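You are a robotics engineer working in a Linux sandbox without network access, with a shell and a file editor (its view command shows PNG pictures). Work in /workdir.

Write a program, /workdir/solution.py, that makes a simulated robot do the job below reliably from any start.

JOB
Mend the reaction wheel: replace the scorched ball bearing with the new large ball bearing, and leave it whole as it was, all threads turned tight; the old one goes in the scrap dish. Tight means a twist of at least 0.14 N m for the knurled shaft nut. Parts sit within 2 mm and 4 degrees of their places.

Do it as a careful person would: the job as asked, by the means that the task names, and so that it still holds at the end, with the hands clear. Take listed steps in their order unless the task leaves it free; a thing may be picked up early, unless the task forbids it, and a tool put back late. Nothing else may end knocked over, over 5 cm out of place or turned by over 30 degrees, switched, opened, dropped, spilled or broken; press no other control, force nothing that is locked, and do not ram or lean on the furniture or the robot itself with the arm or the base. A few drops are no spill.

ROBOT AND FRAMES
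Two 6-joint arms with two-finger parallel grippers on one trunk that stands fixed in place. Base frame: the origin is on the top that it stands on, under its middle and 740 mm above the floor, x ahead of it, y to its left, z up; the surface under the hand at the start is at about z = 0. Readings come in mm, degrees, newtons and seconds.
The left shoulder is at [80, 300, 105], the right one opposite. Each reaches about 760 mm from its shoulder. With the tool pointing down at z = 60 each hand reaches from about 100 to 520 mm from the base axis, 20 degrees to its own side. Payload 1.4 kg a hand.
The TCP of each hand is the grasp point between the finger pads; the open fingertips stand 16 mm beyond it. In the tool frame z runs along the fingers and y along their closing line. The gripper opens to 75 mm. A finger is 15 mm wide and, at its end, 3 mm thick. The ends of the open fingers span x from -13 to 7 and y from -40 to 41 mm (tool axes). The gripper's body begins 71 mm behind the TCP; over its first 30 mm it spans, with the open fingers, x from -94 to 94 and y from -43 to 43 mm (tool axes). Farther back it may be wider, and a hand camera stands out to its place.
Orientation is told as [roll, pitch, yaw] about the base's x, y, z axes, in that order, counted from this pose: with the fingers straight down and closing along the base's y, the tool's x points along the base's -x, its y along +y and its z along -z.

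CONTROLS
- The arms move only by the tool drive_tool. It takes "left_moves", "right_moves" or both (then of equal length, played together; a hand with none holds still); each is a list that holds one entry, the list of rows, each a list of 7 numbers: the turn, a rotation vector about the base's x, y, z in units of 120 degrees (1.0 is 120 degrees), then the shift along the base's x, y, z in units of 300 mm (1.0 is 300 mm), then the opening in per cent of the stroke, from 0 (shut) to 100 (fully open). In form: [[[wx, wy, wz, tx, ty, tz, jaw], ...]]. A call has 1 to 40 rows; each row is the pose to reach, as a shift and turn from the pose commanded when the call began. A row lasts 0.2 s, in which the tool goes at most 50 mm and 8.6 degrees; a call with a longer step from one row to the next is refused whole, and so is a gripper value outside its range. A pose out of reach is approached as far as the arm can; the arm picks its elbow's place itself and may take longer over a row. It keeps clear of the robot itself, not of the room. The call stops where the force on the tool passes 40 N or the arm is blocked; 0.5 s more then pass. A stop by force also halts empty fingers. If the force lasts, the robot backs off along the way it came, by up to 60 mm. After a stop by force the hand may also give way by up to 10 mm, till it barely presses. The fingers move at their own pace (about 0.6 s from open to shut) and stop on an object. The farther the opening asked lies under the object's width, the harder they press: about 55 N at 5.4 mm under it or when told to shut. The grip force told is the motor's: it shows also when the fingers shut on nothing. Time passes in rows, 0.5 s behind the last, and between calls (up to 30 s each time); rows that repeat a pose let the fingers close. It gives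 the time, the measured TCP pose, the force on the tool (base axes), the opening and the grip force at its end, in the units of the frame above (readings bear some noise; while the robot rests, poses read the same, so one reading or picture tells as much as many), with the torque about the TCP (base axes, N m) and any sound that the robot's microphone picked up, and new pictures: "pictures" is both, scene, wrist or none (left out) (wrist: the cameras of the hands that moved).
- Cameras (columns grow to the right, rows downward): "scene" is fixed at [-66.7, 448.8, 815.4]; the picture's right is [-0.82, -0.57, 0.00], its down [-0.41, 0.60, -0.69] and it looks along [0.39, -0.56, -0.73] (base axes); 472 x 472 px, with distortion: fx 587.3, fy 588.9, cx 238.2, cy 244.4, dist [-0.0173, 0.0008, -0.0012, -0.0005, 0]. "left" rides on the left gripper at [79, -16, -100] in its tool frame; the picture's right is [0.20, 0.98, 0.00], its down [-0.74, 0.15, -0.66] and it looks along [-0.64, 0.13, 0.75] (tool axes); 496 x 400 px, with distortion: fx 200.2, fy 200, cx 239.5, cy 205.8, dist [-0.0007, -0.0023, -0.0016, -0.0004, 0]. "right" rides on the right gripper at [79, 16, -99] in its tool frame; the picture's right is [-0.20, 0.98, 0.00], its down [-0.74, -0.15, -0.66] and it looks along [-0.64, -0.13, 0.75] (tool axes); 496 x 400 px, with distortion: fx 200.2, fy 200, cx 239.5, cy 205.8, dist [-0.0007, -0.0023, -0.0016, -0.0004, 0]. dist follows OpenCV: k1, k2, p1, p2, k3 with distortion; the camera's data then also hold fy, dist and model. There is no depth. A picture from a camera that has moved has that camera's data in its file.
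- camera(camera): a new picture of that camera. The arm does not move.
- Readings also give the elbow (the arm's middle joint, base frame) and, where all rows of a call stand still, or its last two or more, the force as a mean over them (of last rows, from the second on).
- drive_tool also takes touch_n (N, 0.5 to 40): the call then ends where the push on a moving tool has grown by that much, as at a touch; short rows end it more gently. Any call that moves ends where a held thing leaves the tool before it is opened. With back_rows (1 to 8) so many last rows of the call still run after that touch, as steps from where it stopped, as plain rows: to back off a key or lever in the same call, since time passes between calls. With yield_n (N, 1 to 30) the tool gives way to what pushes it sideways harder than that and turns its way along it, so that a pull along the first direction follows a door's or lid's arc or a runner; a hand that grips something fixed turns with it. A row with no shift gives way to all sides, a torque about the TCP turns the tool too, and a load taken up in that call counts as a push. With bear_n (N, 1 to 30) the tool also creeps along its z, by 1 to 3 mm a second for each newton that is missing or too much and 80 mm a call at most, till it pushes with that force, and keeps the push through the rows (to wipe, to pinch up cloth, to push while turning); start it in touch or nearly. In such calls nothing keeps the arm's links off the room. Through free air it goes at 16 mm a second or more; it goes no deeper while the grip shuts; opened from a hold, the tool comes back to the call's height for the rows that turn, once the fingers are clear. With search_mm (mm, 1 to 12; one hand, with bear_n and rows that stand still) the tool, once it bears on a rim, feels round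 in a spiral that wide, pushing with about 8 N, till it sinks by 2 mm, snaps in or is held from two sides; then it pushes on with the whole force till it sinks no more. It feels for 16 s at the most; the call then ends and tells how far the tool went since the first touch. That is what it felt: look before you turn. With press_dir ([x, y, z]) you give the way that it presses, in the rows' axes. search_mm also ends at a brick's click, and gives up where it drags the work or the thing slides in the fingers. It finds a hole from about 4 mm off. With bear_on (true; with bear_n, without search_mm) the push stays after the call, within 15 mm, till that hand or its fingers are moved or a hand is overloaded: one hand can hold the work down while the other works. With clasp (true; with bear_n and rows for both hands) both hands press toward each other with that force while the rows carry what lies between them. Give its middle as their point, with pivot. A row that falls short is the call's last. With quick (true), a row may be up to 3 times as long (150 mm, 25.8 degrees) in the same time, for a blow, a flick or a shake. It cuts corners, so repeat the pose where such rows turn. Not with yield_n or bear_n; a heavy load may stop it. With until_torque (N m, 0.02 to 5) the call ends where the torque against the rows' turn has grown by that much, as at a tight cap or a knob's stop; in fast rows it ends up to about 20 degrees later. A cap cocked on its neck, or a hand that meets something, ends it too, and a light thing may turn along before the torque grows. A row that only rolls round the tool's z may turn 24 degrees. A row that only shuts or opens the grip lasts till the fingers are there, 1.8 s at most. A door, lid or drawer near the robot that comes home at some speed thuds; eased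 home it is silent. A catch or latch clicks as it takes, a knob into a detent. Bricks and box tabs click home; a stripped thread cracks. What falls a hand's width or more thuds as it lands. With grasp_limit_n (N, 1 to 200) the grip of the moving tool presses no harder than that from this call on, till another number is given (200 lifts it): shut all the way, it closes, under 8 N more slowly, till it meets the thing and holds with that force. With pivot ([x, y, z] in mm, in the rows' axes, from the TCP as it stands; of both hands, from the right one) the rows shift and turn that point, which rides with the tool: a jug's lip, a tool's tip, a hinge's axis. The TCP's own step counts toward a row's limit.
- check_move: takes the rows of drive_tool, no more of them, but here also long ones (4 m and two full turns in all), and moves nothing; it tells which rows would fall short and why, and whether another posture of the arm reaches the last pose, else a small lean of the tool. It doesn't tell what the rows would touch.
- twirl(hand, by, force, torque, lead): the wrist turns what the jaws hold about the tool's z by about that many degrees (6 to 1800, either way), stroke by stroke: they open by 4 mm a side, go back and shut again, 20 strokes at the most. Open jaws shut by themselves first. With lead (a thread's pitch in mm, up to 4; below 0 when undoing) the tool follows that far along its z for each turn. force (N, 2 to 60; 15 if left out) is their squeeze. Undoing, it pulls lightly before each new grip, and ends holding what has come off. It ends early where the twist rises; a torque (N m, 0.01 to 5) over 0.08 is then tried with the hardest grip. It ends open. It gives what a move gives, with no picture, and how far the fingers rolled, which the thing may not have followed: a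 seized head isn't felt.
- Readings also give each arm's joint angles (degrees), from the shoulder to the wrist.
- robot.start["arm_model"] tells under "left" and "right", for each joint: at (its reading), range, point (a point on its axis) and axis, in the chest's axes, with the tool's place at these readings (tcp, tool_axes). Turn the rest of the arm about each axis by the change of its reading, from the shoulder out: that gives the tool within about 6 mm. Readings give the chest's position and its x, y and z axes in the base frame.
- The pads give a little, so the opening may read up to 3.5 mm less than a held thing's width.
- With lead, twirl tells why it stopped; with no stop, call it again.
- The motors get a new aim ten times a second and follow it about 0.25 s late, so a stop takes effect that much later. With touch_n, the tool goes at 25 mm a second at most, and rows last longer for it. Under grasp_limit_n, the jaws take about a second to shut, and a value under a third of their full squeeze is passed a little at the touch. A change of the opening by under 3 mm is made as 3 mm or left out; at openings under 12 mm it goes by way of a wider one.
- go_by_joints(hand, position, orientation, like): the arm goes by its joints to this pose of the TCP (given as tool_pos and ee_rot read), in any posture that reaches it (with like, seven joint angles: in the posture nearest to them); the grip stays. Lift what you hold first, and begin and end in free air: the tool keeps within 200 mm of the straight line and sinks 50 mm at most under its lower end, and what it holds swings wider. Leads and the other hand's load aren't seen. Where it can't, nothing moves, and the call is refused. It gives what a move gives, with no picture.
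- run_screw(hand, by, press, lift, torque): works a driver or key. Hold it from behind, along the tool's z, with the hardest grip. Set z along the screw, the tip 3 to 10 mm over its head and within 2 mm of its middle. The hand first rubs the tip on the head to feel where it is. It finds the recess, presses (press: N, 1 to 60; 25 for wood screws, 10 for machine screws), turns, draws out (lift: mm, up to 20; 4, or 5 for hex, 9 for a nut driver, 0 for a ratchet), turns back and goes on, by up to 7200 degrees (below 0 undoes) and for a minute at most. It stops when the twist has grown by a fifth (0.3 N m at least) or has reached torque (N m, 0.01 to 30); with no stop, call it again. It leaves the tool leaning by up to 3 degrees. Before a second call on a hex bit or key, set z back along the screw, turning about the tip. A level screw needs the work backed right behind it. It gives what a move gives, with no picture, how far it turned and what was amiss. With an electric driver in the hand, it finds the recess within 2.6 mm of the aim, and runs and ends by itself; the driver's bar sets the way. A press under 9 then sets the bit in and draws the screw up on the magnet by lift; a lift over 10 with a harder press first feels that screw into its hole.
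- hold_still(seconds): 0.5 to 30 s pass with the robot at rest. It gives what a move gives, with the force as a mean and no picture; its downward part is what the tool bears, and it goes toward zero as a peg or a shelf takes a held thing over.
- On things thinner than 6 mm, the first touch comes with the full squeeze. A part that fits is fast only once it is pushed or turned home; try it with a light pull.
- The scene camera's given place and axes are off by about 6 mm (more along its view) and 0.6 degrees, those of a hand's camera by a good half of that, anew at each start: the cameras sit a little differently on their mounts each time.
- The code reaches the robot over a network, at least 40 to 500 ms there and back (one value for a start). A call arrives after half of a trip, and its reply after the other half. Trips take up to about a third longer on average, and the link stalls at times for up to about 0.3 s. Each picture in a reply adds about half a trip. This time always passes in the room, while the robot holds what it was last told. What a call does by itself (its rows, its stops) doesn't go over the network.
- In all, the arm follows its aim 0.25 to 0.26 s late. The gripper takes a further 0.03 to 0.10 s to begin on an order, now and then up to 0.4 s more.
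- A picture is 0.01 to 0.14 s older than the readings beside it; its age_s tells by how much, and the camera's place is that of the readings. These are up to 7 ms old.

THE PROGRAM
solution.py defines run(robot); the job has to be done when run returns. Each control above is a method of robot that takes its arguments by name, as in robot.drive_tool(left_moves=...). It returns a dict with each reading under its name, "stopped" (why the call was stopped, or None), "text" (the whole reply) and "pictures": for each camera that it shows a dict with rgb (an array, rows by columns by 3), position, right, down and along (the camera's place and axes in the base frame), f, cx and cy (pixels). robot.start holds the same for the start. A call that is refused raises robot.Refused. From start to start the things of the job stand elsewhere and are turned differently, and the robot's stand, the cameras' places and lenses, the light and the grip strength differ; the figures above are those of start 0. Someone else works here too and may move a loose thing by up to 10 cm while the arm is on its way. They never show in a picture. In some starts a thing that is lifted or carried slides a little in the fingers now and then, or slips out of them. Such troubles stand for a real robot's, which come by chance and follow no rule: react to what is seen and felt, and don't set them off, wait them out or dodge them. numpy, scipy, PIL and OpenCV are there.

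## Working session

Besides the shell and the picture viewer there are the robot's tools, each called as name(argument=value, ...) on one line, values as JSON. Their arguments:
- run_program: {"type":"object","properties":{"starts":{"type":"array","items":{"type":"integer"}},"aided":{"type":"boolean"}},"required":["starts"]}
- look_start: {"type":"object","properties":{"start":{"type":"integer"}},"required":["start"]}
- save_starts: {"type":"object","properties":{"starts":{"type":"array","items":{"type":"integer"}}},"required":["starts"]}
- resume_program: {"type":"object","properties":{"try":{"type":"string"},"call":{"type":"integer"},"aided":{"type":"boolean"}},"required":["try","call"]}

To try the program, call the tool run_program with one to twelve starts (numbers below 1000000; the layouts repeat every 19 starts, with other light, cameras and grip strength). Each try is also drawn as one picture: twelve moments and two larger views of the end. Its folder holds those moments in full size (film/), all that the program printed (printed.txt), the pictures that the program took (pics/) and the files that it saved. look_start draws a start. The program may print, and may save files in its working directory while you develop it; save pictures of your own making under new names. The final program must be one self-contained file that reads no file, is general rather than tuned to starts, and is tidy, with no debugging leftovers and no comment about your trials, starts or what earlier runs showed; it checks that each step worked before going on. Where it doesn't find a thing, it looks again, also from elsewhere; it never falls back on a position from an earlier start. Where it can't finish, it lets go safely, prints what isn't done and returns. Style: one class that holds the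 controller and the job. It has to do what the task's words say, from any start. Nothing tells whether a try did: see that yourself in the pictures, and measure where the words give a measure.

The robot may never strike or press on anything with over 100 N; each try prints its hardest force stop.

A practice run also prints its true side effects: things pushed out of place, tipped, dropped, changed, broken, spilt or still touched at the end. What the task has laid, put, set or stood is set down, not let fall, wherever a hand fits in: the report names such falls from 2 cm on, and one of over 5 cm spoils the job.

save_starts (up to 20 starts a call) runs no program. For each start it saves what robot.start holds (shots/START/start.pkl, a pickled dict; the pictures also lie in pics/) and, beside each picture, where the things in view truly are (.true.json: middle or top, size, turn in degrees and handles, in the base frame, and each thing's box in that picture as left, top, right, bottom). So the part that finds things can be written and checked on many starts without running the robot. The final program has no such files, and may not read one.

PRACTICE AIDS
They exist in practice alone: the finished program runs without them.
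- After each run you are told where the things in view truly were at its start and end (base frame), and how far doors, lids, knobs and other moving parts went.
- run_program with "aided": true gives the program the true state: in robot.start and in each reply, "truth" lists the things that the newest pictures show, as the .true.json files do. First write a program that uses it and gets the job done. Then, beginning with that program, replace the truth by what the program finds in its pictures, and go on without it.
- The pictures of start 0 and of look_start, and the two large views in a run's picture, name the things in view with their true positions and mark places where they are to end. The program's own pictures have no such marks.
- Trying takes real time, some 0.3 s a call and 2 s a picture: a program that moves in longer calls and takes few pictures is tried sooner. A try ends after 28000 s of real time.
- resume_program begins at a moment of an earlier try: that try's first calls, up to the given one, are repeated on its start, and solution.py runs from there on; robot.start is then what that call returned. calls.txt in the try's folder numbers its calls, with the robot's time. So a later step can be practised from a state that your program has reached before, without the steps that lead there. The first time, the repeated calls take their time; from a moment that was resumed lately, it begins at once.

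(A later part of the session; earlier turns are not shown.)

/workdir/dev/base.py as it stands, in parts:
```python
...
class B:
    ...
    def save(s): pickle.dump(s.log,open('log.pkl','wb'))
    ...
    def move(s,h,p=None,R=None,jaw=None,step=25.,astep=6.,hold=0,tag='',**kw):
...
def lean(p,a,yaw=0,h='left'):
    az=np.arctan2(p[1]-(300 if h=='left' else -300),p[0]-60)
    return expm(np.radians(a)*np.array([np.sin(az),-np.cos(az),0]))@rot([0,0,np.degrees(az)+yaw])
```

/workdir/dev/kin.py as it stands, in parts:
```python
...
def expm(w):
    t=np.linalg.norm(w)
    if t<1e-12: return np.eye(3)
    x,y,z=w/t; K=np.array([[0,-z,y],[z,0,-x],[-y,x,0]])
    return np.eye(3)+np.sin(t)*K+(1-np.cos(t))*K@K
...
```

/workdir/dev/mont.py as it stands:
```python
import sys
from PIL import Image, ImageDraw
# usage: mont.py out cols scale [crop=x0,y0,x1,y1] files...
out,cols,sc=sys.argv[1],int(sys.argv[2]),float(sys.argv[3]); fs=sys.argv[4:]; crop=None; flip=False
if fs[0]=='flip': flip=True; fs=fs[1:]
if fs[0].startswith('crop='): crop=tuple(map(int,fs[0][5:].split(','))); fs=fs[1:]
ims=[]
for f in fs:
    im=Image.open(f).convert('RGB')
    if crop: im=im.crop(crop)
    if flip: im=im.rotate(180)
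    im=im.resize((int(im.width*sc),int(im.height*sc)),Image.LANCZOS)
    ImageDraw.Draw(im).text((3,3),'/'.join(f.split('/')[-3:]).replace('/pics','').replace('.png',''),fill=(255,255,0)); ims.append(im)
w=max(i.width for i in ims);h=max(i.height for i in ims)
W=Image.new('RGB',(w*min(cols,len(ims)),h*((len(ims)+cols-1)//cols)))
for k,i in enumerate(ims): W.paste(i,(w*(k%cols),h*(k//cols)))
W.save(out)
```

View /tmp/a.png

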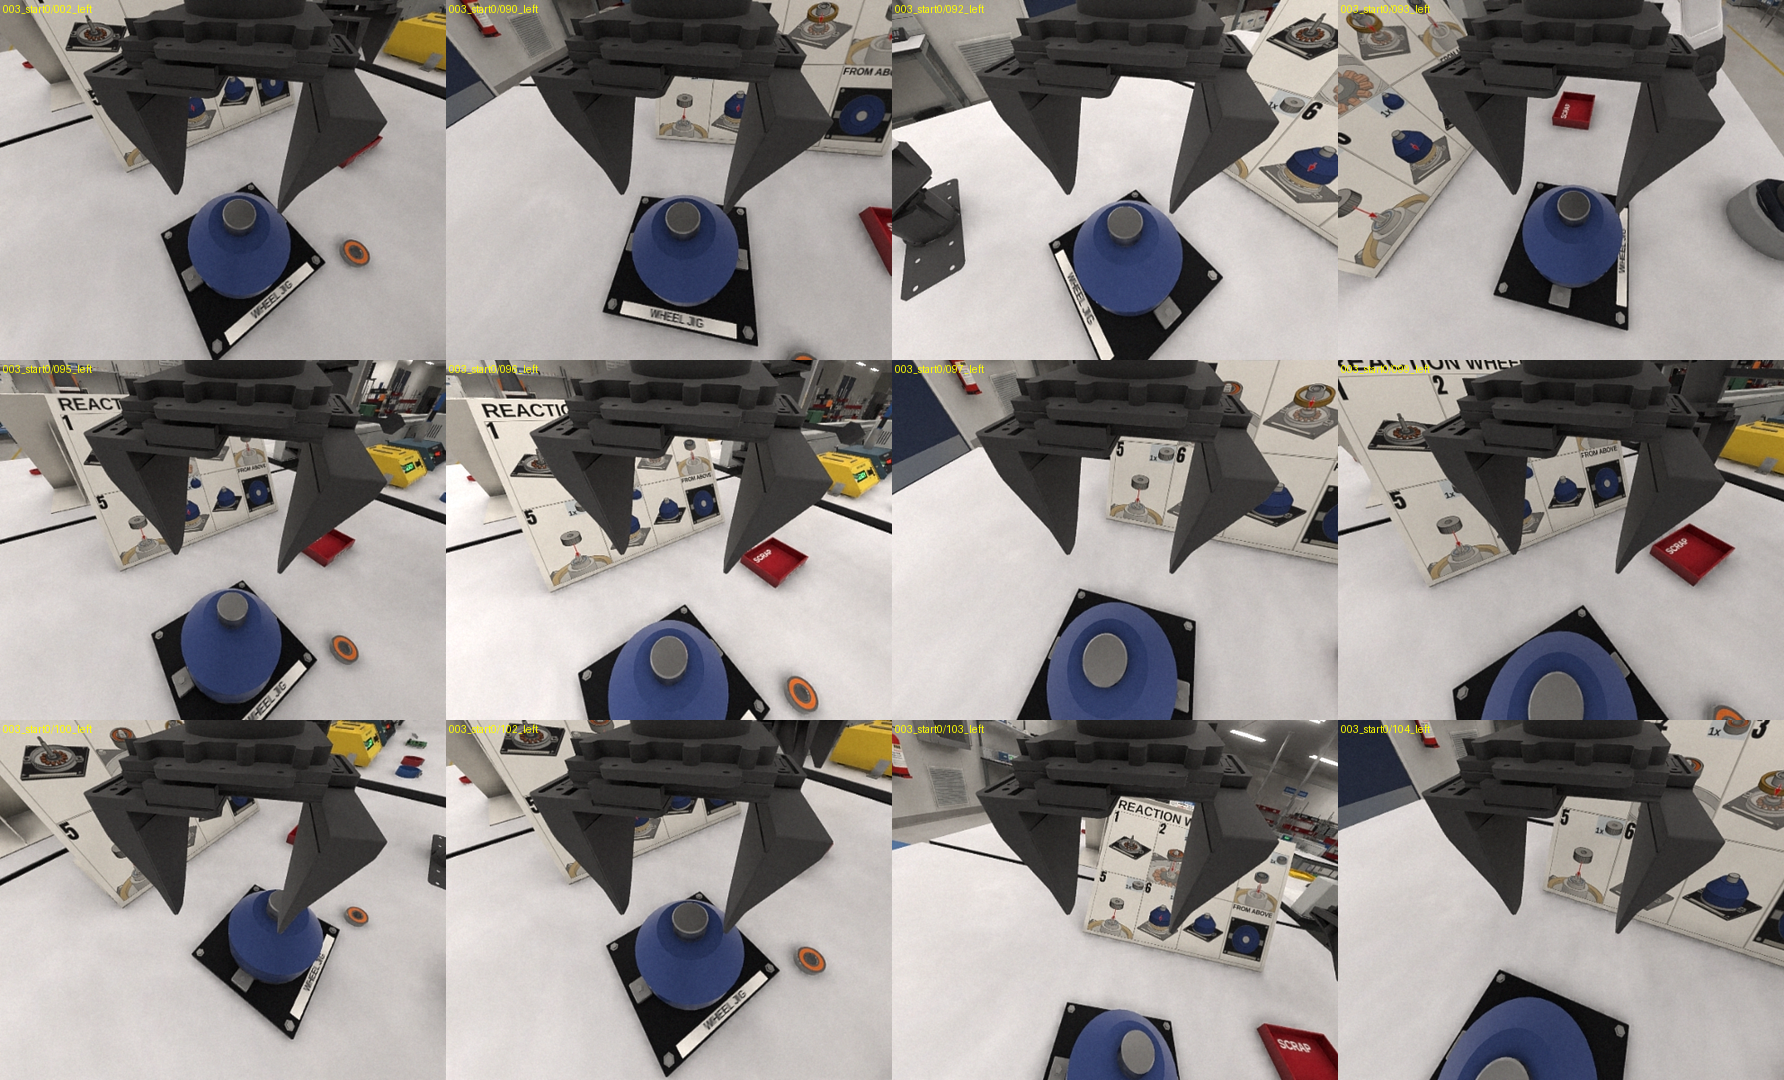

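```bash
cd /workdir; cat > solution.py <<'E'
import sys; sys.path.insert(0,'/workdir/dev')
from base import *
def run(robot):
    b=B(robot); h='left'
    b.move(h,[360,250,150])
    p=np.array([270,80,150.]); R=lean(p,5)
    b.move(h,p,R,jaw=70)
    b.move(h,[270,80,106],step=10,pictures='wrist',hold=1)
    b.move(h,jaw=0,hold=4,pictures='wrist')
    b.move(h,[270,80,120],step=4,hold=2,pictures='wrist')
    b.move(h,[270,80,185],step=10,hold=2,pictures='both')
    b.move(h,[270,80,205],lean(p,12),hold=2,pictures='both')
    p=np.array([330,260,190.]); 
    b.move(h,p,lean(p,12))
    b.move(h,[330,260,110],lean(p,5),hold=2)
    b.move(h,[330,260,80],step=3,hold=2,pictures='wrist')
    b.move(h,jaw=100,hold=3)
    b.move(h,[330,260,160],pictures='wrist')
    for p,a,y in [([270,80,150],0,0),([270,80,110],0,0),([270,80,110],0,45),([270,80,110],0,-50),([300,50,110],0,0),([270,80,110],30,0),([230,120,80],30,0)]:
        o=b.move(h,p,lean(p,a,y),pictures='wrist',hold=1)
    for t in o['truth']: print(t)
    b.save()
E
```

```text
(no output)
```

run_program(starts=[0], aided=true)

```text
start 0: the program ran to its end; ended at 50 s after 19 calls; force stops 0; side effects: none; picture: runs/004_start0/film.png
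truly, at the start (base frame, mm): large ball bearing middle [182.0, -40.0, 5.0], turned 69.0 degrees; wheel cover middle [270.0, 80.0, 61.0], turned -90.0 degrees; scrap dish inside top [320.0, -210.0, 4.0], turned -90.0 degrees; scrap dish middle [320.0, -210.0, 11.0], turned -90.0 degrees; leaflet middle [584.0, -38.0, 133.0], turned -91.0 degrees
truly, at the end (base frame, mm): large ball bearing middle [182.0, -40.0, 5.0], turned 69.0 degrees; flywheel middle [270.0, 80.0, 41.0], turned -90.0 degrees; small ball bearing middle [270.0, 80.0, 59.0], turned -90.0 degrees; knurled shaft nut middle [270.0, 80.0, 72.0], turned -90.0 degrees; wheel cover middle [338.0, 262.0, 43.0], turned -52.0 degrees; scrap dish inside top [320.0, -210.0, 4.0], turned -90.0 degrees; scrap dish middle [320.0, -210.0, 11.0], turned -90.0 degrees; leaflet middle [584.0, -38.0, 133.0], turned -91.0 degrees
 [0.7, -1.3, 0.0] T [-0.02, 0.04, 0.01] w 28.9 54.8  
9  l cmd [330. 260. 110.] got [330.3, 260.1, 113.0] [0.2, -5.5, -8.6] F [0.45, -0.52, 0.0] T [0.02, 0.03, 0.01] w 28.9 55.3  
10  l cmd [330. 260.  80.] got [333.8, 260.3, 89.3] [0.3, -6.3, -8.5] F [2.93, 0.17, 7.31] T [-0.26, 0.15, 0.04] w 28.9 55.3  
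11  l cmd [330. 260.  80.] got [333.9, 259.9, 89.7] [0.3, -6.4, -8.6] F [-0.04, 0.29, -0.05] T [0.03, 0.05, -0.04] w 74.8 0.0  
12  l cmd [330. 260. 160.] got [328.0, 261.3, 160.1] [0.2, -4.8, -8.4] F [-3.3, -0.3, -2.3] T [0.0, -0.03, 0.01] w 74.8 0.0  
13  l cmd [270.  80. 150.] got [269.5, 81.0, 149.7] [0.0, -0.3, -45.5] F [-0.5, 2.4, -0.5] T [-0.05, 0.03, -0.02] w 74.8 0.1  
14  l cmd [270.  80. 110.] got [270.5, 79.3, 111.4] [0.0, -0.4, -45.5] F [0.2, -0.8, 0.6] T [0.0, 0.04, 0.04] w 74.8 0.0  
15  l cmd [270.  80. 110.] got [270.1, 79.7, 107.6] [0.4, 0.5, -2.0] F [1.6, -2.1, 1.1] T [0.04, 0.06, 0.01] w 74.8 0.1  
16  l cmd [270.  80. 110.] got [270.0, 80.8, 108.3] [-0.4, 0.4, -95.6] F [1.6, -2.1, 0.8] T [0.06, 0.03, 0.0] w 74.8 0.1  
17  l cmd [300.  50. 110.] got [298.0, 50.4, 110.8] [0.1, -0.4, -47.1] F [-1.1, 1.5, -0.2] T [-0.03, 0.04, -0.02] w 74.8 0.0  
18  l cmd [270.  80. 110.] got [269.4, 80.1, 107.9] [0.1, -29.3, -46.2] F [-0.5, 0.3, -0.1] T [0.01, 0.0, -0.01] w 74.8 0.0  
19  l cmd [230. 120.  80.] got [230.1, 120.1, 80.7] [0.2, -29.3, -46.5] F [0.4, -1.1, 1.8] T [0.01, 0.0, 0.02] w 74.8 0.1  
{'name': 'large ball bearing', 'centre': [182.0, -40.0, 5.0], 'size': [32.0, 32.0, 10.0], 'yaw': 69.0, 'tilt': 0, 'foot_top_z': [0.0, 10.0]}
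{'name': 'flywheel', 'centre': [270.0, 80.0, 41.0], 'size': [94.0, 94.0, 29.0], 'yaw': -90.0, 'tilt': 0, 'foot_top_z': [27.0, 56.0]}
{'name': 'small ball bearing', 'centre': [270.0, 80.0, 59.0], 'size': [28.0, 28.0, 10.0], 'yaw': -90.0, 'tilt': 0, 'foot_top_z': [54.0, 64.0]}
{'name': 'knurled shaft nut', 'centre': [270.0, 80.0, 72.0], 'size': [28.0, 28.0, 14.0], 'yaw': -90.0, 'tilt': 0, 'foot_top_z': [65.0, 79.0]}
{'name': 'wheel cover', 'centre': [338.0, 262.0, 43.0], 'size': [113.0, 113.0, 86.0], 'yaw': -52.0, 'tilt': 0, 'foot_top_z': [0.0, 86.0]}
{'name': 'scrap dish inside', 'top': [320.0, -210.0, 4.0], 'size': [100.0, 70.0], 'yaw': -90.0}
{'name': 'scrap dish', 'centre': [320.0, -210.0, 11.0], 'size': [110.0, 80.0, 22.0], 'yaw': -90.0, 'tilt': 0, 'foot_top_z': [0.0, 22.0]}
{'name': 'leaflet', 'centre': [584.0, -38.0, 133.0], 'size': [420.0, 193.0, 265.0], 'yaw': -91.0, 'tilt': 0, 'foot_top_z': [0.0, 265.0]}
```

```bash
cd /workdir; d=$(ls -d runs/* | tail -1); head -12 $d/printed.txt; python3 dev/mont.py /tmp/a.png 4 0.9 flip $(ls $d/pics/*_left.png | tail -14)
```

```text
1  l cmd [360. 250. 150.] got [363.1, 250.9, 148.2] [-0.6, 0.7, 0.0] F [2.4, 0.6, -0.2] T [0.0, -0.04, -0.05] w 75.1 0.0  
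2  l cmd [270.  80. 150.] got [267.4, 82.8, 150.5] [-0.6, -4.5, -45.4] F [-1.7, 2.0, -2.4] T [-0.02, 0.05, -0.03] w 52.9 0.1  
3  l cmd [270.  80. 106.] got [270.2, 80.1, 109.0] [-0.5, -5.1, -45.9] F [-0.4, -0.4, 0.9] T [-0.01, 0.05, 0.02] w 52.9 0.0  
4  l cmd [270.  80. 106.] got [264.7, 74.9, 108.1] [-1.9, -5.1, -46.1] F [-0.23, -1.34, 1.46] T [-0.04, 0.08, 0.0] w 28.9 54.6  
5  l cmd [270.  80. 120.] got [264.3, 76.1, 108.7] [-1.9, -4.5, -46.1] F [-4.31, 1.88, -9.84] T [-0.14, -0.08, -0.02] w 28.9 54.9  
6  l cmd [270.  80. 185.] got [268.0, 78.7, 181.1] [-0.6, -4.8, -46.2] F [-1.37, 1.35, -2.91] T [-0.03, 0.02, 0.02] w 28.9 55.1  ['heard: pop']
7  l cmd [270.  80. 205.] got [270.1, 78.6, 202.0] [-0.2, -11.1, -46.1] F [1.26, -1.85, 0.94] T [0.01, 0.06, -0.01] w 28.9 54.3  
8  l cmd [330. 260. 190.] got [326.2, 259.3, 189.4] [0.3, -11.3, -8.8] F [0.7, -1.3, 0.0] T [-0.02, 0.04, 0.01] w 28.9 54.8  
9  l cmd [330. 260. 110.] got [330.3, 260.1, 113.0] [0.2, -5.5, -8.6] F [0.45, -0.52, 0.0] T [0.02, 0.03, 0.01] w 28.9 55.3  
10  l cmd [330. 260.  80.] got [333.8, 260.3, 89.3] [0.3, -6.3, -8.5] F [2.93, 0.17, 7.31] T [-0.26, 0.15, 0.04] w 28.9 55.3  
11  l cmd [330. 260.  80.] got [333.9, 259.9, 89.7] [0.3, -6.4, -8.6] F [-0.04, 0.29, -0.05] T [0.03, 0.05, -0.04] w 74.8 0.0  
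12  l cmd [330. 260. 160.] got [328.0, 261.3, 160.1] [0.2, -4.8, -8.4] F [-3.3, -0.3, -2.3] T [0.0, -0.03, 0.01] w 74.8 0.0  
```

View /tmp/a.png

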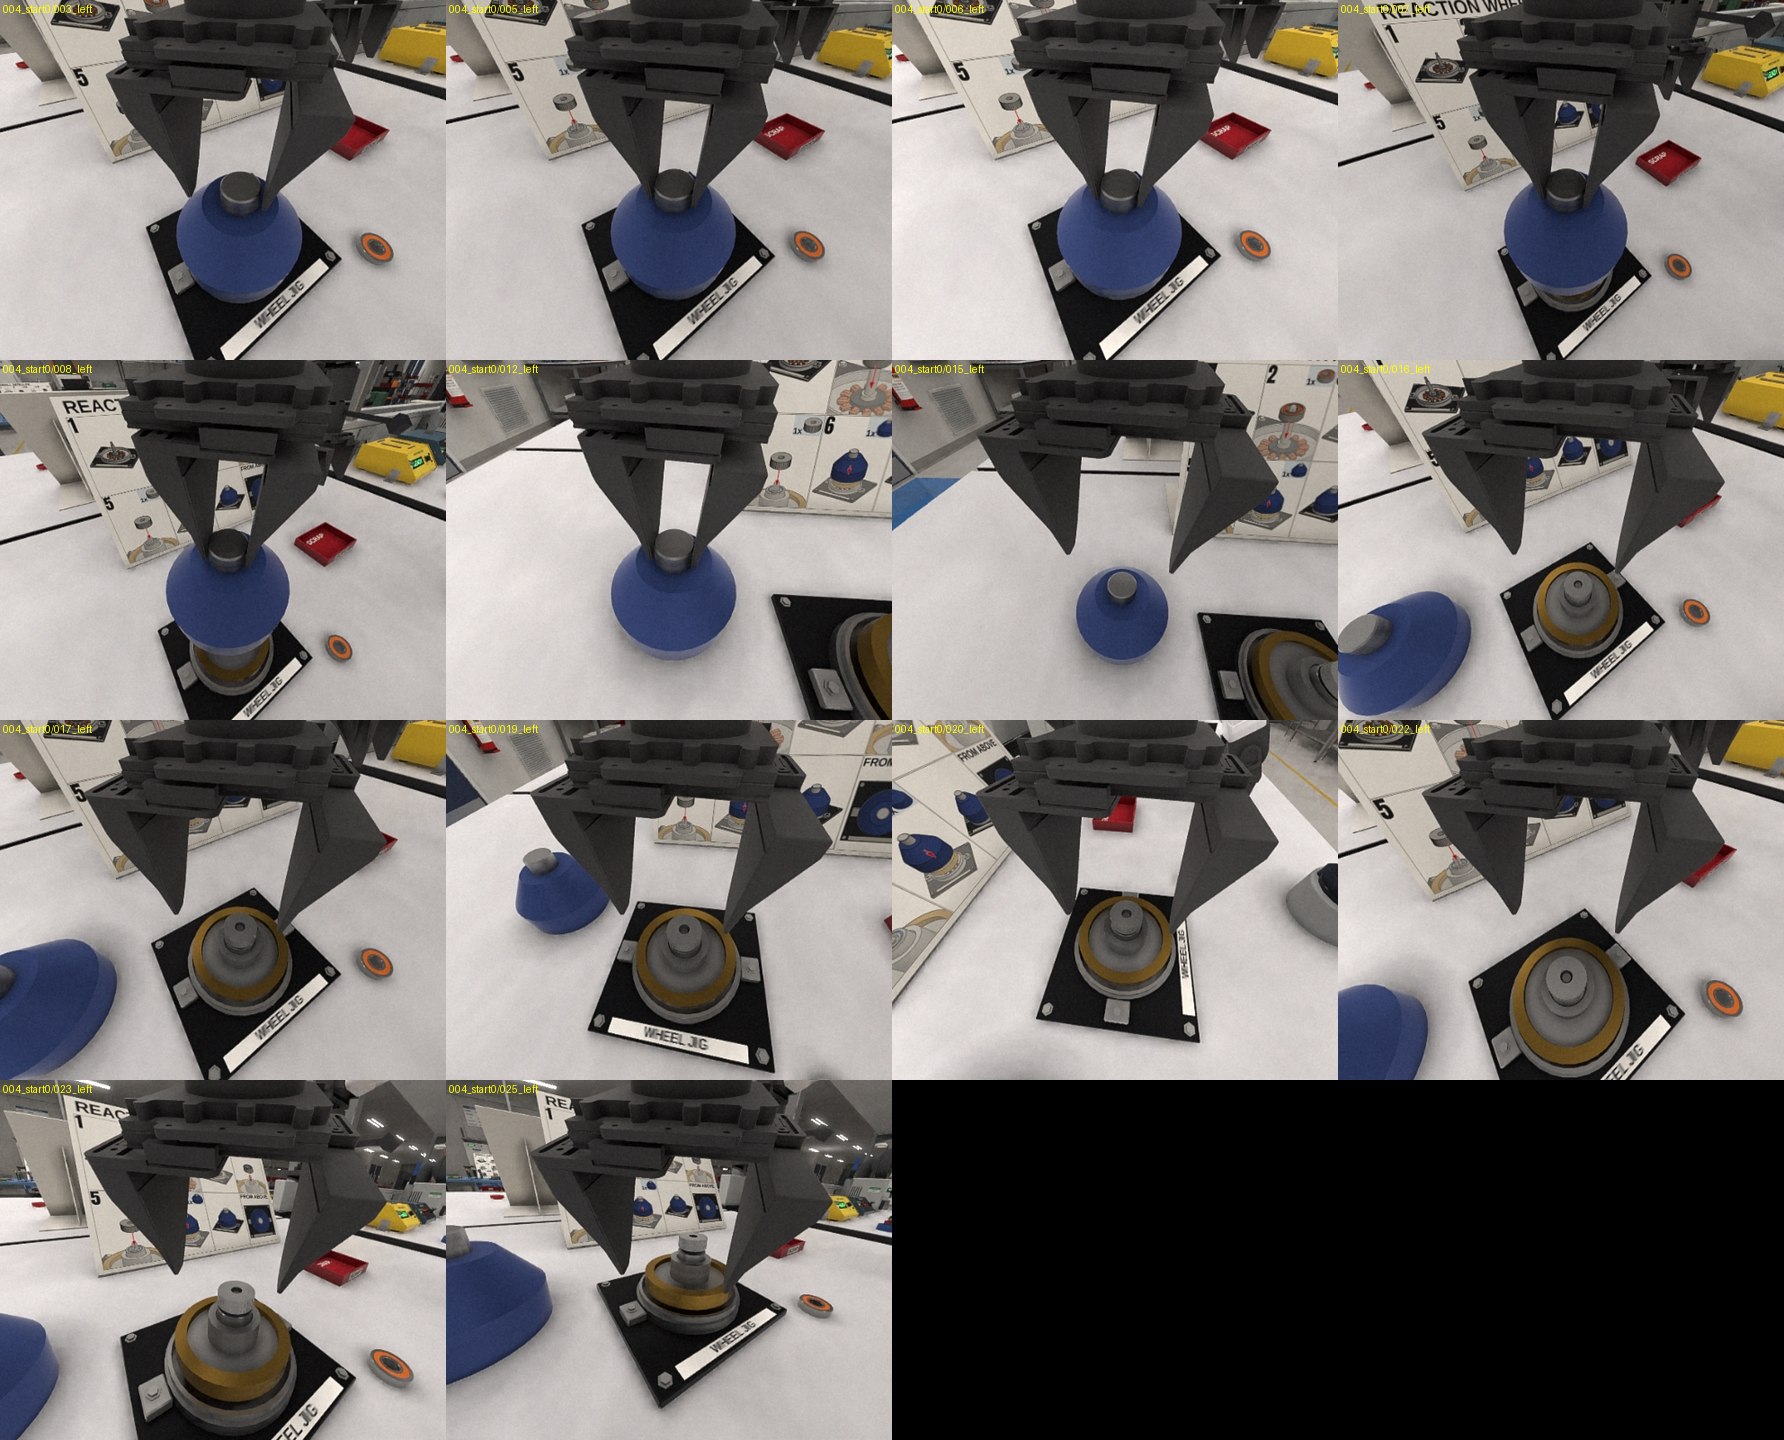

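```bash
cd /workdir; d=runs/004_start0/pics; python3 dev/mont.py /tmp/a.png 2 3.6 flip crop=100,0,360,240 $d/019_left.png $d/025_left.png $d/023_left.png $d/020_left.png
```

```text
(no output)
```

View /tmp/a.png

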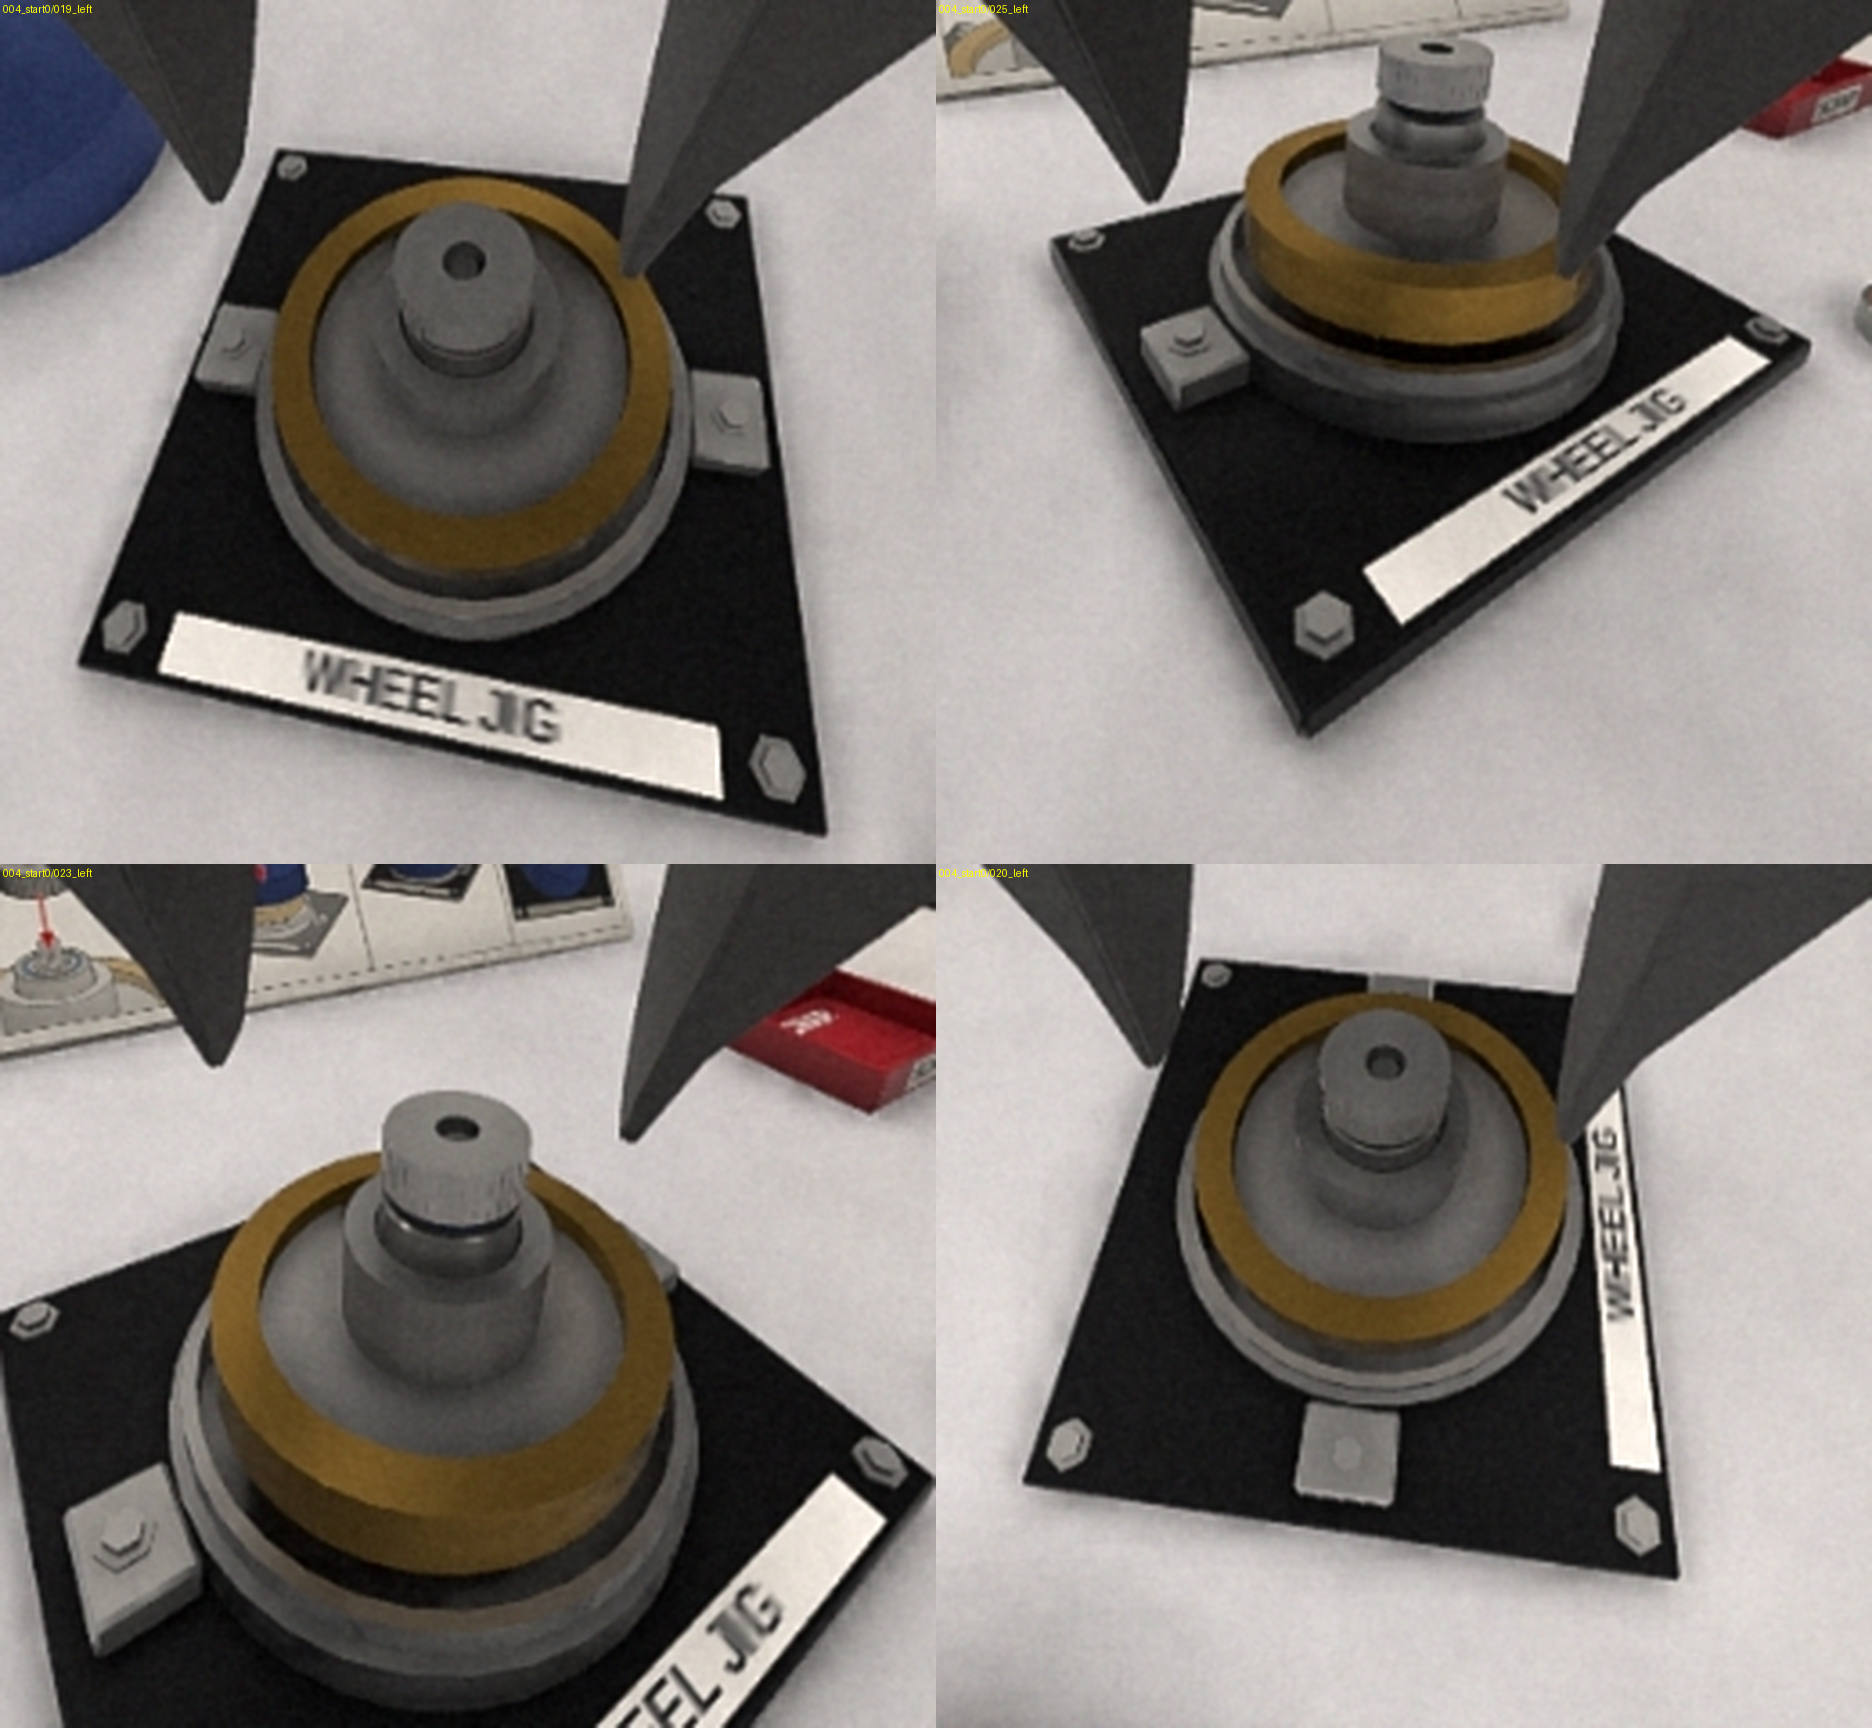

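```bash
cd /workdir; cat > dev/vis.py <<'E'
import numpy as np, cv2, pickle
from scipy import ndimage as ndi
from kin import *
class Cam:
    def __init__(s,pic):
        s.rgb=pic['rgb']; s.p=np.array(pic['position'],float)
        s.R=Rot.from_matrix(np.array([pic['right'],pic['down'],pic['along']],float).T).as_matrix()
        s.f=np.array([pic['f'],pic.get('fy',pic['f'])]); s.c=np.array([pic['cx'],pic['cy']]); s.d=np.array(pic.get('dist',[0]*5),float)
    def pix(s,X):
        z=np.maximum(X[...,2],1e-3); x=X[...,0]/z; y=X[...,1]/z; r=np.minimum(x*x+y*y,4); k1,k2,p1,p2,k3=s.d
        g=1+r*(k1+r*(k2+r*k3))
        return np.stack([x*g+2*p1*x*y+p2*(r+2*x*x),y*g+p1*(r+2*y*y)+2*p2*x*y],-1)*s.f+s.c
    def proj(s,X,p=None,R=None):
        return s.pix((np.asarray(X,float)-(s.p if p is None else p))@(s.R if R is None else R))
    def ray(s,uv):
        uv=np.asarray(uv,float); n=(uv-s.c)/s.f; one=np.ones(n.shape[:-1]+(1,))
        for _ in range(5): n=n+(uv-s.pix(np.concatenate([n,one],-1)))/s.f
        return np.concatenate([n,one],-1)@s.R.T
    def ground(s,uv,z=0):
        d=s.ray(uv); return s.p+d*((z-s.p[2])/d[...,2:3])
E
python3 - <<'E'
import sys; sys.path.insert(0,'dev')
from vis import *
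from scipy.optimize import least_squares
np.set_printoptions(precision=2,suppress=True,linewidth=200)
L=pickle.load(open('runs/004_start0/log.pkl','rb'))
def un(u,v,ox,oy): return (360-(u-ox)/3.6-.5, 240-(v-oy)/3.6-.5)
# hand-picked: plate top corners & label corners
obs={15:((0,0),{'pp':(277,149),'pm':(747,196),'mp':(80,663),'mm':(826,832),'l1':(176,611),'l2':(716,725),'l3':(723,799),'l4':(158,671),'top':(464,260)}),
19:((936,0),{'pp':(1050,240),'mp':(1306,722),'mm':(1809,342),'l1':(1364,571),'l2':(1737,336),'l3':(1769,355),'l4':(1402,625),'top':(1437,48)}),
16:((936,864),{'pm':(1200,959),'pp':(1024,1480),'mp':(1678,1576),'l1':(1611,1468),'l4':(1660,1473),'top':(1386,1061)})}
cams={k:Cam(L[k][1]['pictures']['left']) for k in obs}
for k,(o,d) in obs.items():
    print(k,{n:(cams[k].ground(un(*uv,*o),79 if n=='top' else 6)-[270,80,0]).round(0).tolist() for n,uv in d.items()})
def model(x):
    a,b,t,l0,l1,lw=x
    return {'pp':(a,b,t),'pm':(a,-b,t),'mp':(-a,b,t),'mm':(-a,-b,t),'l1':(-l0,lw,t),'l2':(-l0,-lw,t),'l3':(-l1,-lw,t),'l4':(-l1,lw,t),'top':(0,0,79)}
def res(x):
    M=model(x[:6]); r=[]
    for i,(k,(o,d)) in enumerate(obs.items()):
        c=cams[k]; y=x[6+6*i:12+6*i]
        for n,uv in d.items(): r+=list(c.proj(np.array(M[n])+[270,80,0],c.p+y[:3],expm(np.radians(y[3:]))@c.R)-un(*uv,*o))
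        r+=list(y[:3]*.01)
    return np.r_[r,(x[2]-8)*1]
s=least_squares(res,np.r_[80,80,6,60,75,60,np.zeros(18)]); print(s.x[:6],s.x[6:].reshape(3,6),s.fun.std())
E
```

```text
15 {'pp': [70.0, 69.0, 6.0], 'pm': [76.0, -94.0, 6.0], 'mp': [-79.0, 67.0, 6.0], 'mm': [-79.0, -92.0, 6.0], 'l1': [-66.0, 50.0, 6.0], 'l2': [-66.0, -72.0, 6.0], 'l3': [-77.0, -73.0, 6.0], 'l4': [-77.0, 49.0, 6.0], 'top': [-5.0, -7.0, 79.0]}
19 {'pp': [82.0, 67.0, 6.0], 'mp': [-77.0, 70.0, 6.0], 'mm': [-72.0, -109.0, 6.0], 'l1': [-61.0, 48.0, 6.0], 'l2': [-59.0, -91.0, 6.0], 'l3': [-69.0, -91.0, 6.0], 'l4': [-73.0, 48.0, 6.0], 'top': [17.0, -26.0, 79.0]}
16 {'pm': [75.0, -98.0, 6.0], 'pp': [73.0, 67.0, 6.0], 'mp': [-75.0, 68.0, 6.0], 'l1': [-63.0, 49.0, 6.0], 'l4': [-74.0, 49.0, 6.0], 'top': [-2.0, -9.0, 79.0]}
[74.64 79.71  8.   61.64 72.55 60.62] [[ 7.63  1.02  0.24  2.82  0.93 -0.01]
 [ 5.27  2.52  1.26  3.22  1.03  0.13]
 [ 2.72  2.6   3.78  2.75  0.45  0.48]] 0.5680074582109934
```

```bash
cd /workdir; cat >> dev/vis.py <<'E'
def line(a,b,step=4.,trim=3.):
    a=np.array(a,float);b=np.array(b,float);L=np.linalg.norm(b-a);t=(b-a)/L
    s=np.linspace(trim,L-trim,max(2,int(L/step)))
    return a+s[:,None]*t,np.tile(t,(len(s),1))
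def circle(r,z,n=72):
    a=np.arange(n)*2*np.pi/n
    return np.c_[r*np.cos(a),r*np.sin(a),np.full(n,float(z))],np.c_[-np.sin(a),np.cos(a),0*a]
def hidden(P,eye,prof):
    """prof: list of (z,r) discs of a solid of revolution"""
    z,r=prof; d=eye-P
    t=(z[None,:]-P[:,2:3])/d[:,2:3]
    x=P[:,0:1]+t*d[:,0:1]; y=P[:,1:2]+t*d[:,1:2]
    return ((t>1e-4)&(t<1)&(x*x+y*y<r*r)).any(1)
def solid(*zr,grow=0):
    zr=np.array(zr,float); z=np.arange(zr[0,0],zr[-1,0]+.01,1.); return z,np.interp(z,zr[:,0],zr[:,1])+grow
def normals(cam,P,T,p,R):
    uv=cam.proj(P,p,R); t=cam.proj(P+.2*T,p,R)-uv; t/=np.linalg.norm(t,axis=1)[:,None]+1e-9
    return uv,np.c_[-t[:,1],t[:,0]],t
def edges(img,uv,n,t,reach):
    """rising edge along +n"""
    s=np.arange(-reach-3,reach+3.01,.5)
    v=0
    for k in(-1,0,1):
        g=uv[:,None]+s[None,:,None]*n[:,None]+k*t[:,None]
        v=v+cv2.remap(img,g[...,0].astype('f4'),g[...,1].astype('f4'),cv2.INTER_CUBIC,borderMode=cv2.BORDER_REPLICATE)/3
    g=ndi.gaussian_filter1d(v,1.5,axis=1,order=1)
    i=g[:,6:-6].argmax(1)+6; k=np.arange(len(i)); a,b,c=g[k,i-1],g[k,i],g[k,i+1]
    off=s[i]+.25*(a-c)/np.minimum(a-2*b+c,-1e-6)
    ok=(b>=a)&(b>=c)
    return off,v[k,i-5],v[k,i+5],ok
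E
cat > dev/ba.py <<'E'
import sys; sys.path.insert(0,'dev')
from vis import *
from scipy.optimize import least_squares
np.set_printoptions(precision=2,suppress=True,linewidth=200)
gam=float(sys.argv[1])
V=[]
for run,ks,cov in (('003_start0',[2,75,76,77,78,82,83],1),('004_start0',[2,13,14,15,16,17,18,19],0)):
    L=pickle.load(open(f'runs/{run}/log.pkl','rb'))
    for k in ks:
        if 'left' in L[k][1]['pictures']: V.append((Cam(L[k][1]['pictures']['left']),cov,L[k][1]))
COVER=solid((8,57),(50,57),(90,25),(91,15),(104,15),grow=3); OPEN=solid((8,56),(20,56),(45,47),(46,20),(79,15),grow=3)
def model(x,eye):
    a,b,t,l0,l1,lw,ro,ri,zr,rn=x[:10]; out=[]
    c=np.array([[a,-b],[a,b],[-a,b],[-a,-b]])
    for i in range(4):
        p,q=c[i],c[(i+1)%4]; nrm=np.array([q[1]-p[1],p[0]-q[0]]); z=0 if nrm@(eye[:2]-p)>0 else t
        s=np.linspace(.04,.96,40)[:,None]; out.append((np.c_[p+s*(q-p),np.full(40,z)],np.tile(np.r_[q-p,0]/np.linalg.norm(q-p),(40,1)),0))
    c=np.array([[-l0,-lw],[-l1,-lw],[-l1,lw],[-l0,lw]])
    for i in range(4):
        p,q=c[i],c[(i+1)%4]; n=30 if i%2 else 4; s=np.linspace(*((.04,.96) if i%2 else (.3,.7)),n)[:,None]
        out.append((np.c_[p+s*(q-p),np.full(n,t+.2)],np.tile(np.r_[q-p,0]/np.linalg.norm(q-p),(n,1)),0))
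    P,T=circle(ri,zr); out.append((P,T,1))
    P,T=circle(ro,zr); out.append((P,-T,2))
    P,T=circle(4,79,16); out.append((P,T,3))
    return np.vstack([o[0] for o in out]),np.vstack([o[1] for o in out]),np.concatenate([np.full(len(o[0]),o[2]) for o in out])
O=np.array([270,80,0.])
x=np.r_[75,80,8,62,73,60,47,38,43,14,0,np.tile([5,2,1,2.9,.8,.2],len(V))]
def pose(x,i): y=x[11+6*i:17+6*i]; return V[i][0].p+y[:3]-O,expm(np.radians(y[3:]))@V[i][0].R
for reach in (8,5,3,2,2):
    D=[]
    for i,(c,cov,o) in enumerate(V):
        p,R=pose(x,i); P,T,kind=model(x,p); uv,n,t=normals(c,P,T,p,R)
        f=(c.rgb.astype('f4')/255)**gam; g=f.mean(2); y=f[...,0]-f[...,2]
        off,lo,hi,ok=edges(g,uv,n,t,reach); o2,lo2,hi2,ok2=edges(y,uv,n,t,reach)
        ok&=np.where(kind==0,(lo<.27**gam*hi)&(hi>.45**gam)&~hidden(P,p,COVER if cov else OPEN),(kind==3)&(not cov)&(reach<4)&(hi>lo*1.2))
        br=(kind==1)|(kind==2); ok2&=br&(not cov)&(hi2-lo2>.04)&(reach<6)&((P[:,:2]@p[:2]>0)==(kind==1))&~hidden(P,p,solid((44,21),(56,21),(79,15)))
        off=np.where(br,o2,off); ok=np.where(br,ok2,ok)&(uv>4).all(1)&(uv<[492,396]).all(1)
        D.append((ok,uv+off[:,None]*n,n,p,kind))
    def res(x):
        r=[]
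        for i,(ok,e,n,p0,kind) in enumerate(D):
            P=model(x,p0)[0]; r.append((((V[i][0].proj(P,*pose(x,i))-e)*n).sum(1)+x[10]*(kind==0))[ok])
        return np.concatenate(r+[[(x[1]-80)*100,(x[9]-14)]])
    s=least_squares(res,x,loss='cauchy',f_scale=.15*reach,max_nfev=15); x=s.x
    print(reach,x[:11],np.median(np.abs(s.fun)),len(s.fun))
for i,(c,cov,o) in enumerate(V):
    p,R=pose(x,i); tp=np.array(o['left_tool_pos']); dR=R@c.R.T
    print(x[11+6*i:17+6*i],'tcp err',p+O+dR@(tp-c.p)-tp,o['left_joint angles'],D[i][0].sum())
E
python3 dev/ba.py 1; python3 dev/ba.py 2.2 | head -5
```

```text
8 [74.8  80.    7.62 61.39 72.52 60.25 47.   38.   43.   14.   -0.18] 0.13436942847957026 1783
5 [74.94 80.    6.87 61.56 72.35 59.96 47.21 37.81 39.8  14.   -0.41] 0.06514265932288577 2259
3 [74.95 80.    7.97 61.56 72.29 59.88 47.13 37.79 41.04 14.   -0.47] 0.06782987549231884 2324
2 [74.95 80.    8.03 61.56 72.28 59.87 47.15 37.8  41.05 14.   -0.47] 0.06277425477692355 2323
2 [74.95 80.    8.04 61.56 72.28 59.87 47.16 37.8  41.05 14.   -0.47] 0.06366362205317383 2336
[ 6.42 -1.25  2.02  2.71  0.65  0.44] tcp err [ 5.6   4.01 -0.75] [46.0, 16.9, 0.0, 79.3, 83.7, 89.6, 0.6] 116
[ 7.96  0.36 -0.9   2.9   1.02  0.01] tcp err [ 6.18  5.42 -1.43] [41.2, 15.3, 0.0, 82.2, 83.1, 89.9, 39.0] 154
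[ 7.92  4.24 -4.97  2.84  1.22  0.02] tcp err [ 5.81  9.1  -2.49] [38.4, 8.8, 0.0, 89.8, 82.2, 90.0, 81.0] 87
[3.87 0.14 2.45 2.83 0.65 0.38] tcp err [ 3.21  5.28 -1.43] [51.4, 15.5, 0.0, 81.7, 83.6, 90.0, -39.0] 102
[ 3.09 -1.15  1.7   3.02  0.74  0.18] tcp err [ 2.26  3.25 -2.52] [46.5, 5.3, 0.0, 84.0, 76.5, 89.8, -0.6] 89
[ 4.67 -2.13  2.87  2.16  1.15  0.07] tcp err [ 2.72  1.73 -0.4 ] [39.1, 11.4, 0.0, 86.9, 81.9, 89.9, -25.3] 97
[ 6.66 -0.52  2.4   2.89  0.69  0.35] tcp err [ 5.71  4.98 -0.55] [45.9, 15.9, 0.0, 85.1, 79.4, 89.8, -0.6] 121
[ 6.81 -1.28  1.94  2.81  0.67  0.45] tcp err [ 5.98  4.16 -0.92] [46.2, 16.6, 0.0, 79.8, 83.2, 90.0, 0.7] 239
[ 6.62 -0.52  2.34  2.9   0.73  0.43] tcp err [ 5.65  5.05 -0.65] [46.3, 16.6, 0.0, 88.5, 74.5, 90.0, 0.7] 270
[ 8.39  1.43 -0.83  2.76  0.99 -0.01] tcp err [ 6.67  6.23 -1.37] [41.1, 14.9, 0.0, 91.8, 74.0, 90.0, 39.1] 285
[2.73 0.63 2.73 3.1  0.43 0.38] tcp err [ 2.47  6.19 -1.45] [52.0, 14.1, 0.0, 92.6, 73.9, 90.0, -43.6] 206
[ 5.75 -1.56  2.31  2.89  0.59  0.01] tcp err [ 4.73  3.48 -0.59] [46.5, 25.9, 0.0, 75.9, 77.8, 90.1, -0.6] 233
[4.15 2.63 0.82 2.84 0.94 0.27] tcp err [ 3.66  5.56 -4.24] [46.5, -10.1, 0.0, 119.7, 41.1, 90.3, 0.3] 177
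[4.52 2.96 0.65 2.83 0.92 0.33] tcp err [ 4.12  5.99 -4.38] [46.8, -22.5, 0.0, 134.6, 38.6, 90.4, 0.3] 158
8 [74.82 80.    7.66 61.36 72.51 60.29 47.   38.   43.   14.    0.1 ] 0.11642523927818617 1806
5 [74.93 80.    6.26 61.48 72.33 59.98 46.7  37.87 40.1  14.   -0.11] 0.08025045857280626 2278
3 [74.93 80.    7.65 61.48 72.32 60.   46.53 37.86 41.77 14.   -0.11] 0.07422509722840473 2435
2 [74.94 80.    7.53 61.48 72.36 60.04 46.46 37.9  41.71 14.   -0.08] 0.06995478182944902 2455
2 [74.94 80.    7.54 61.48 72.36 60.03 46.47 37.9  41.71 14.   -0.08] 0.06953500678392172 2442
```

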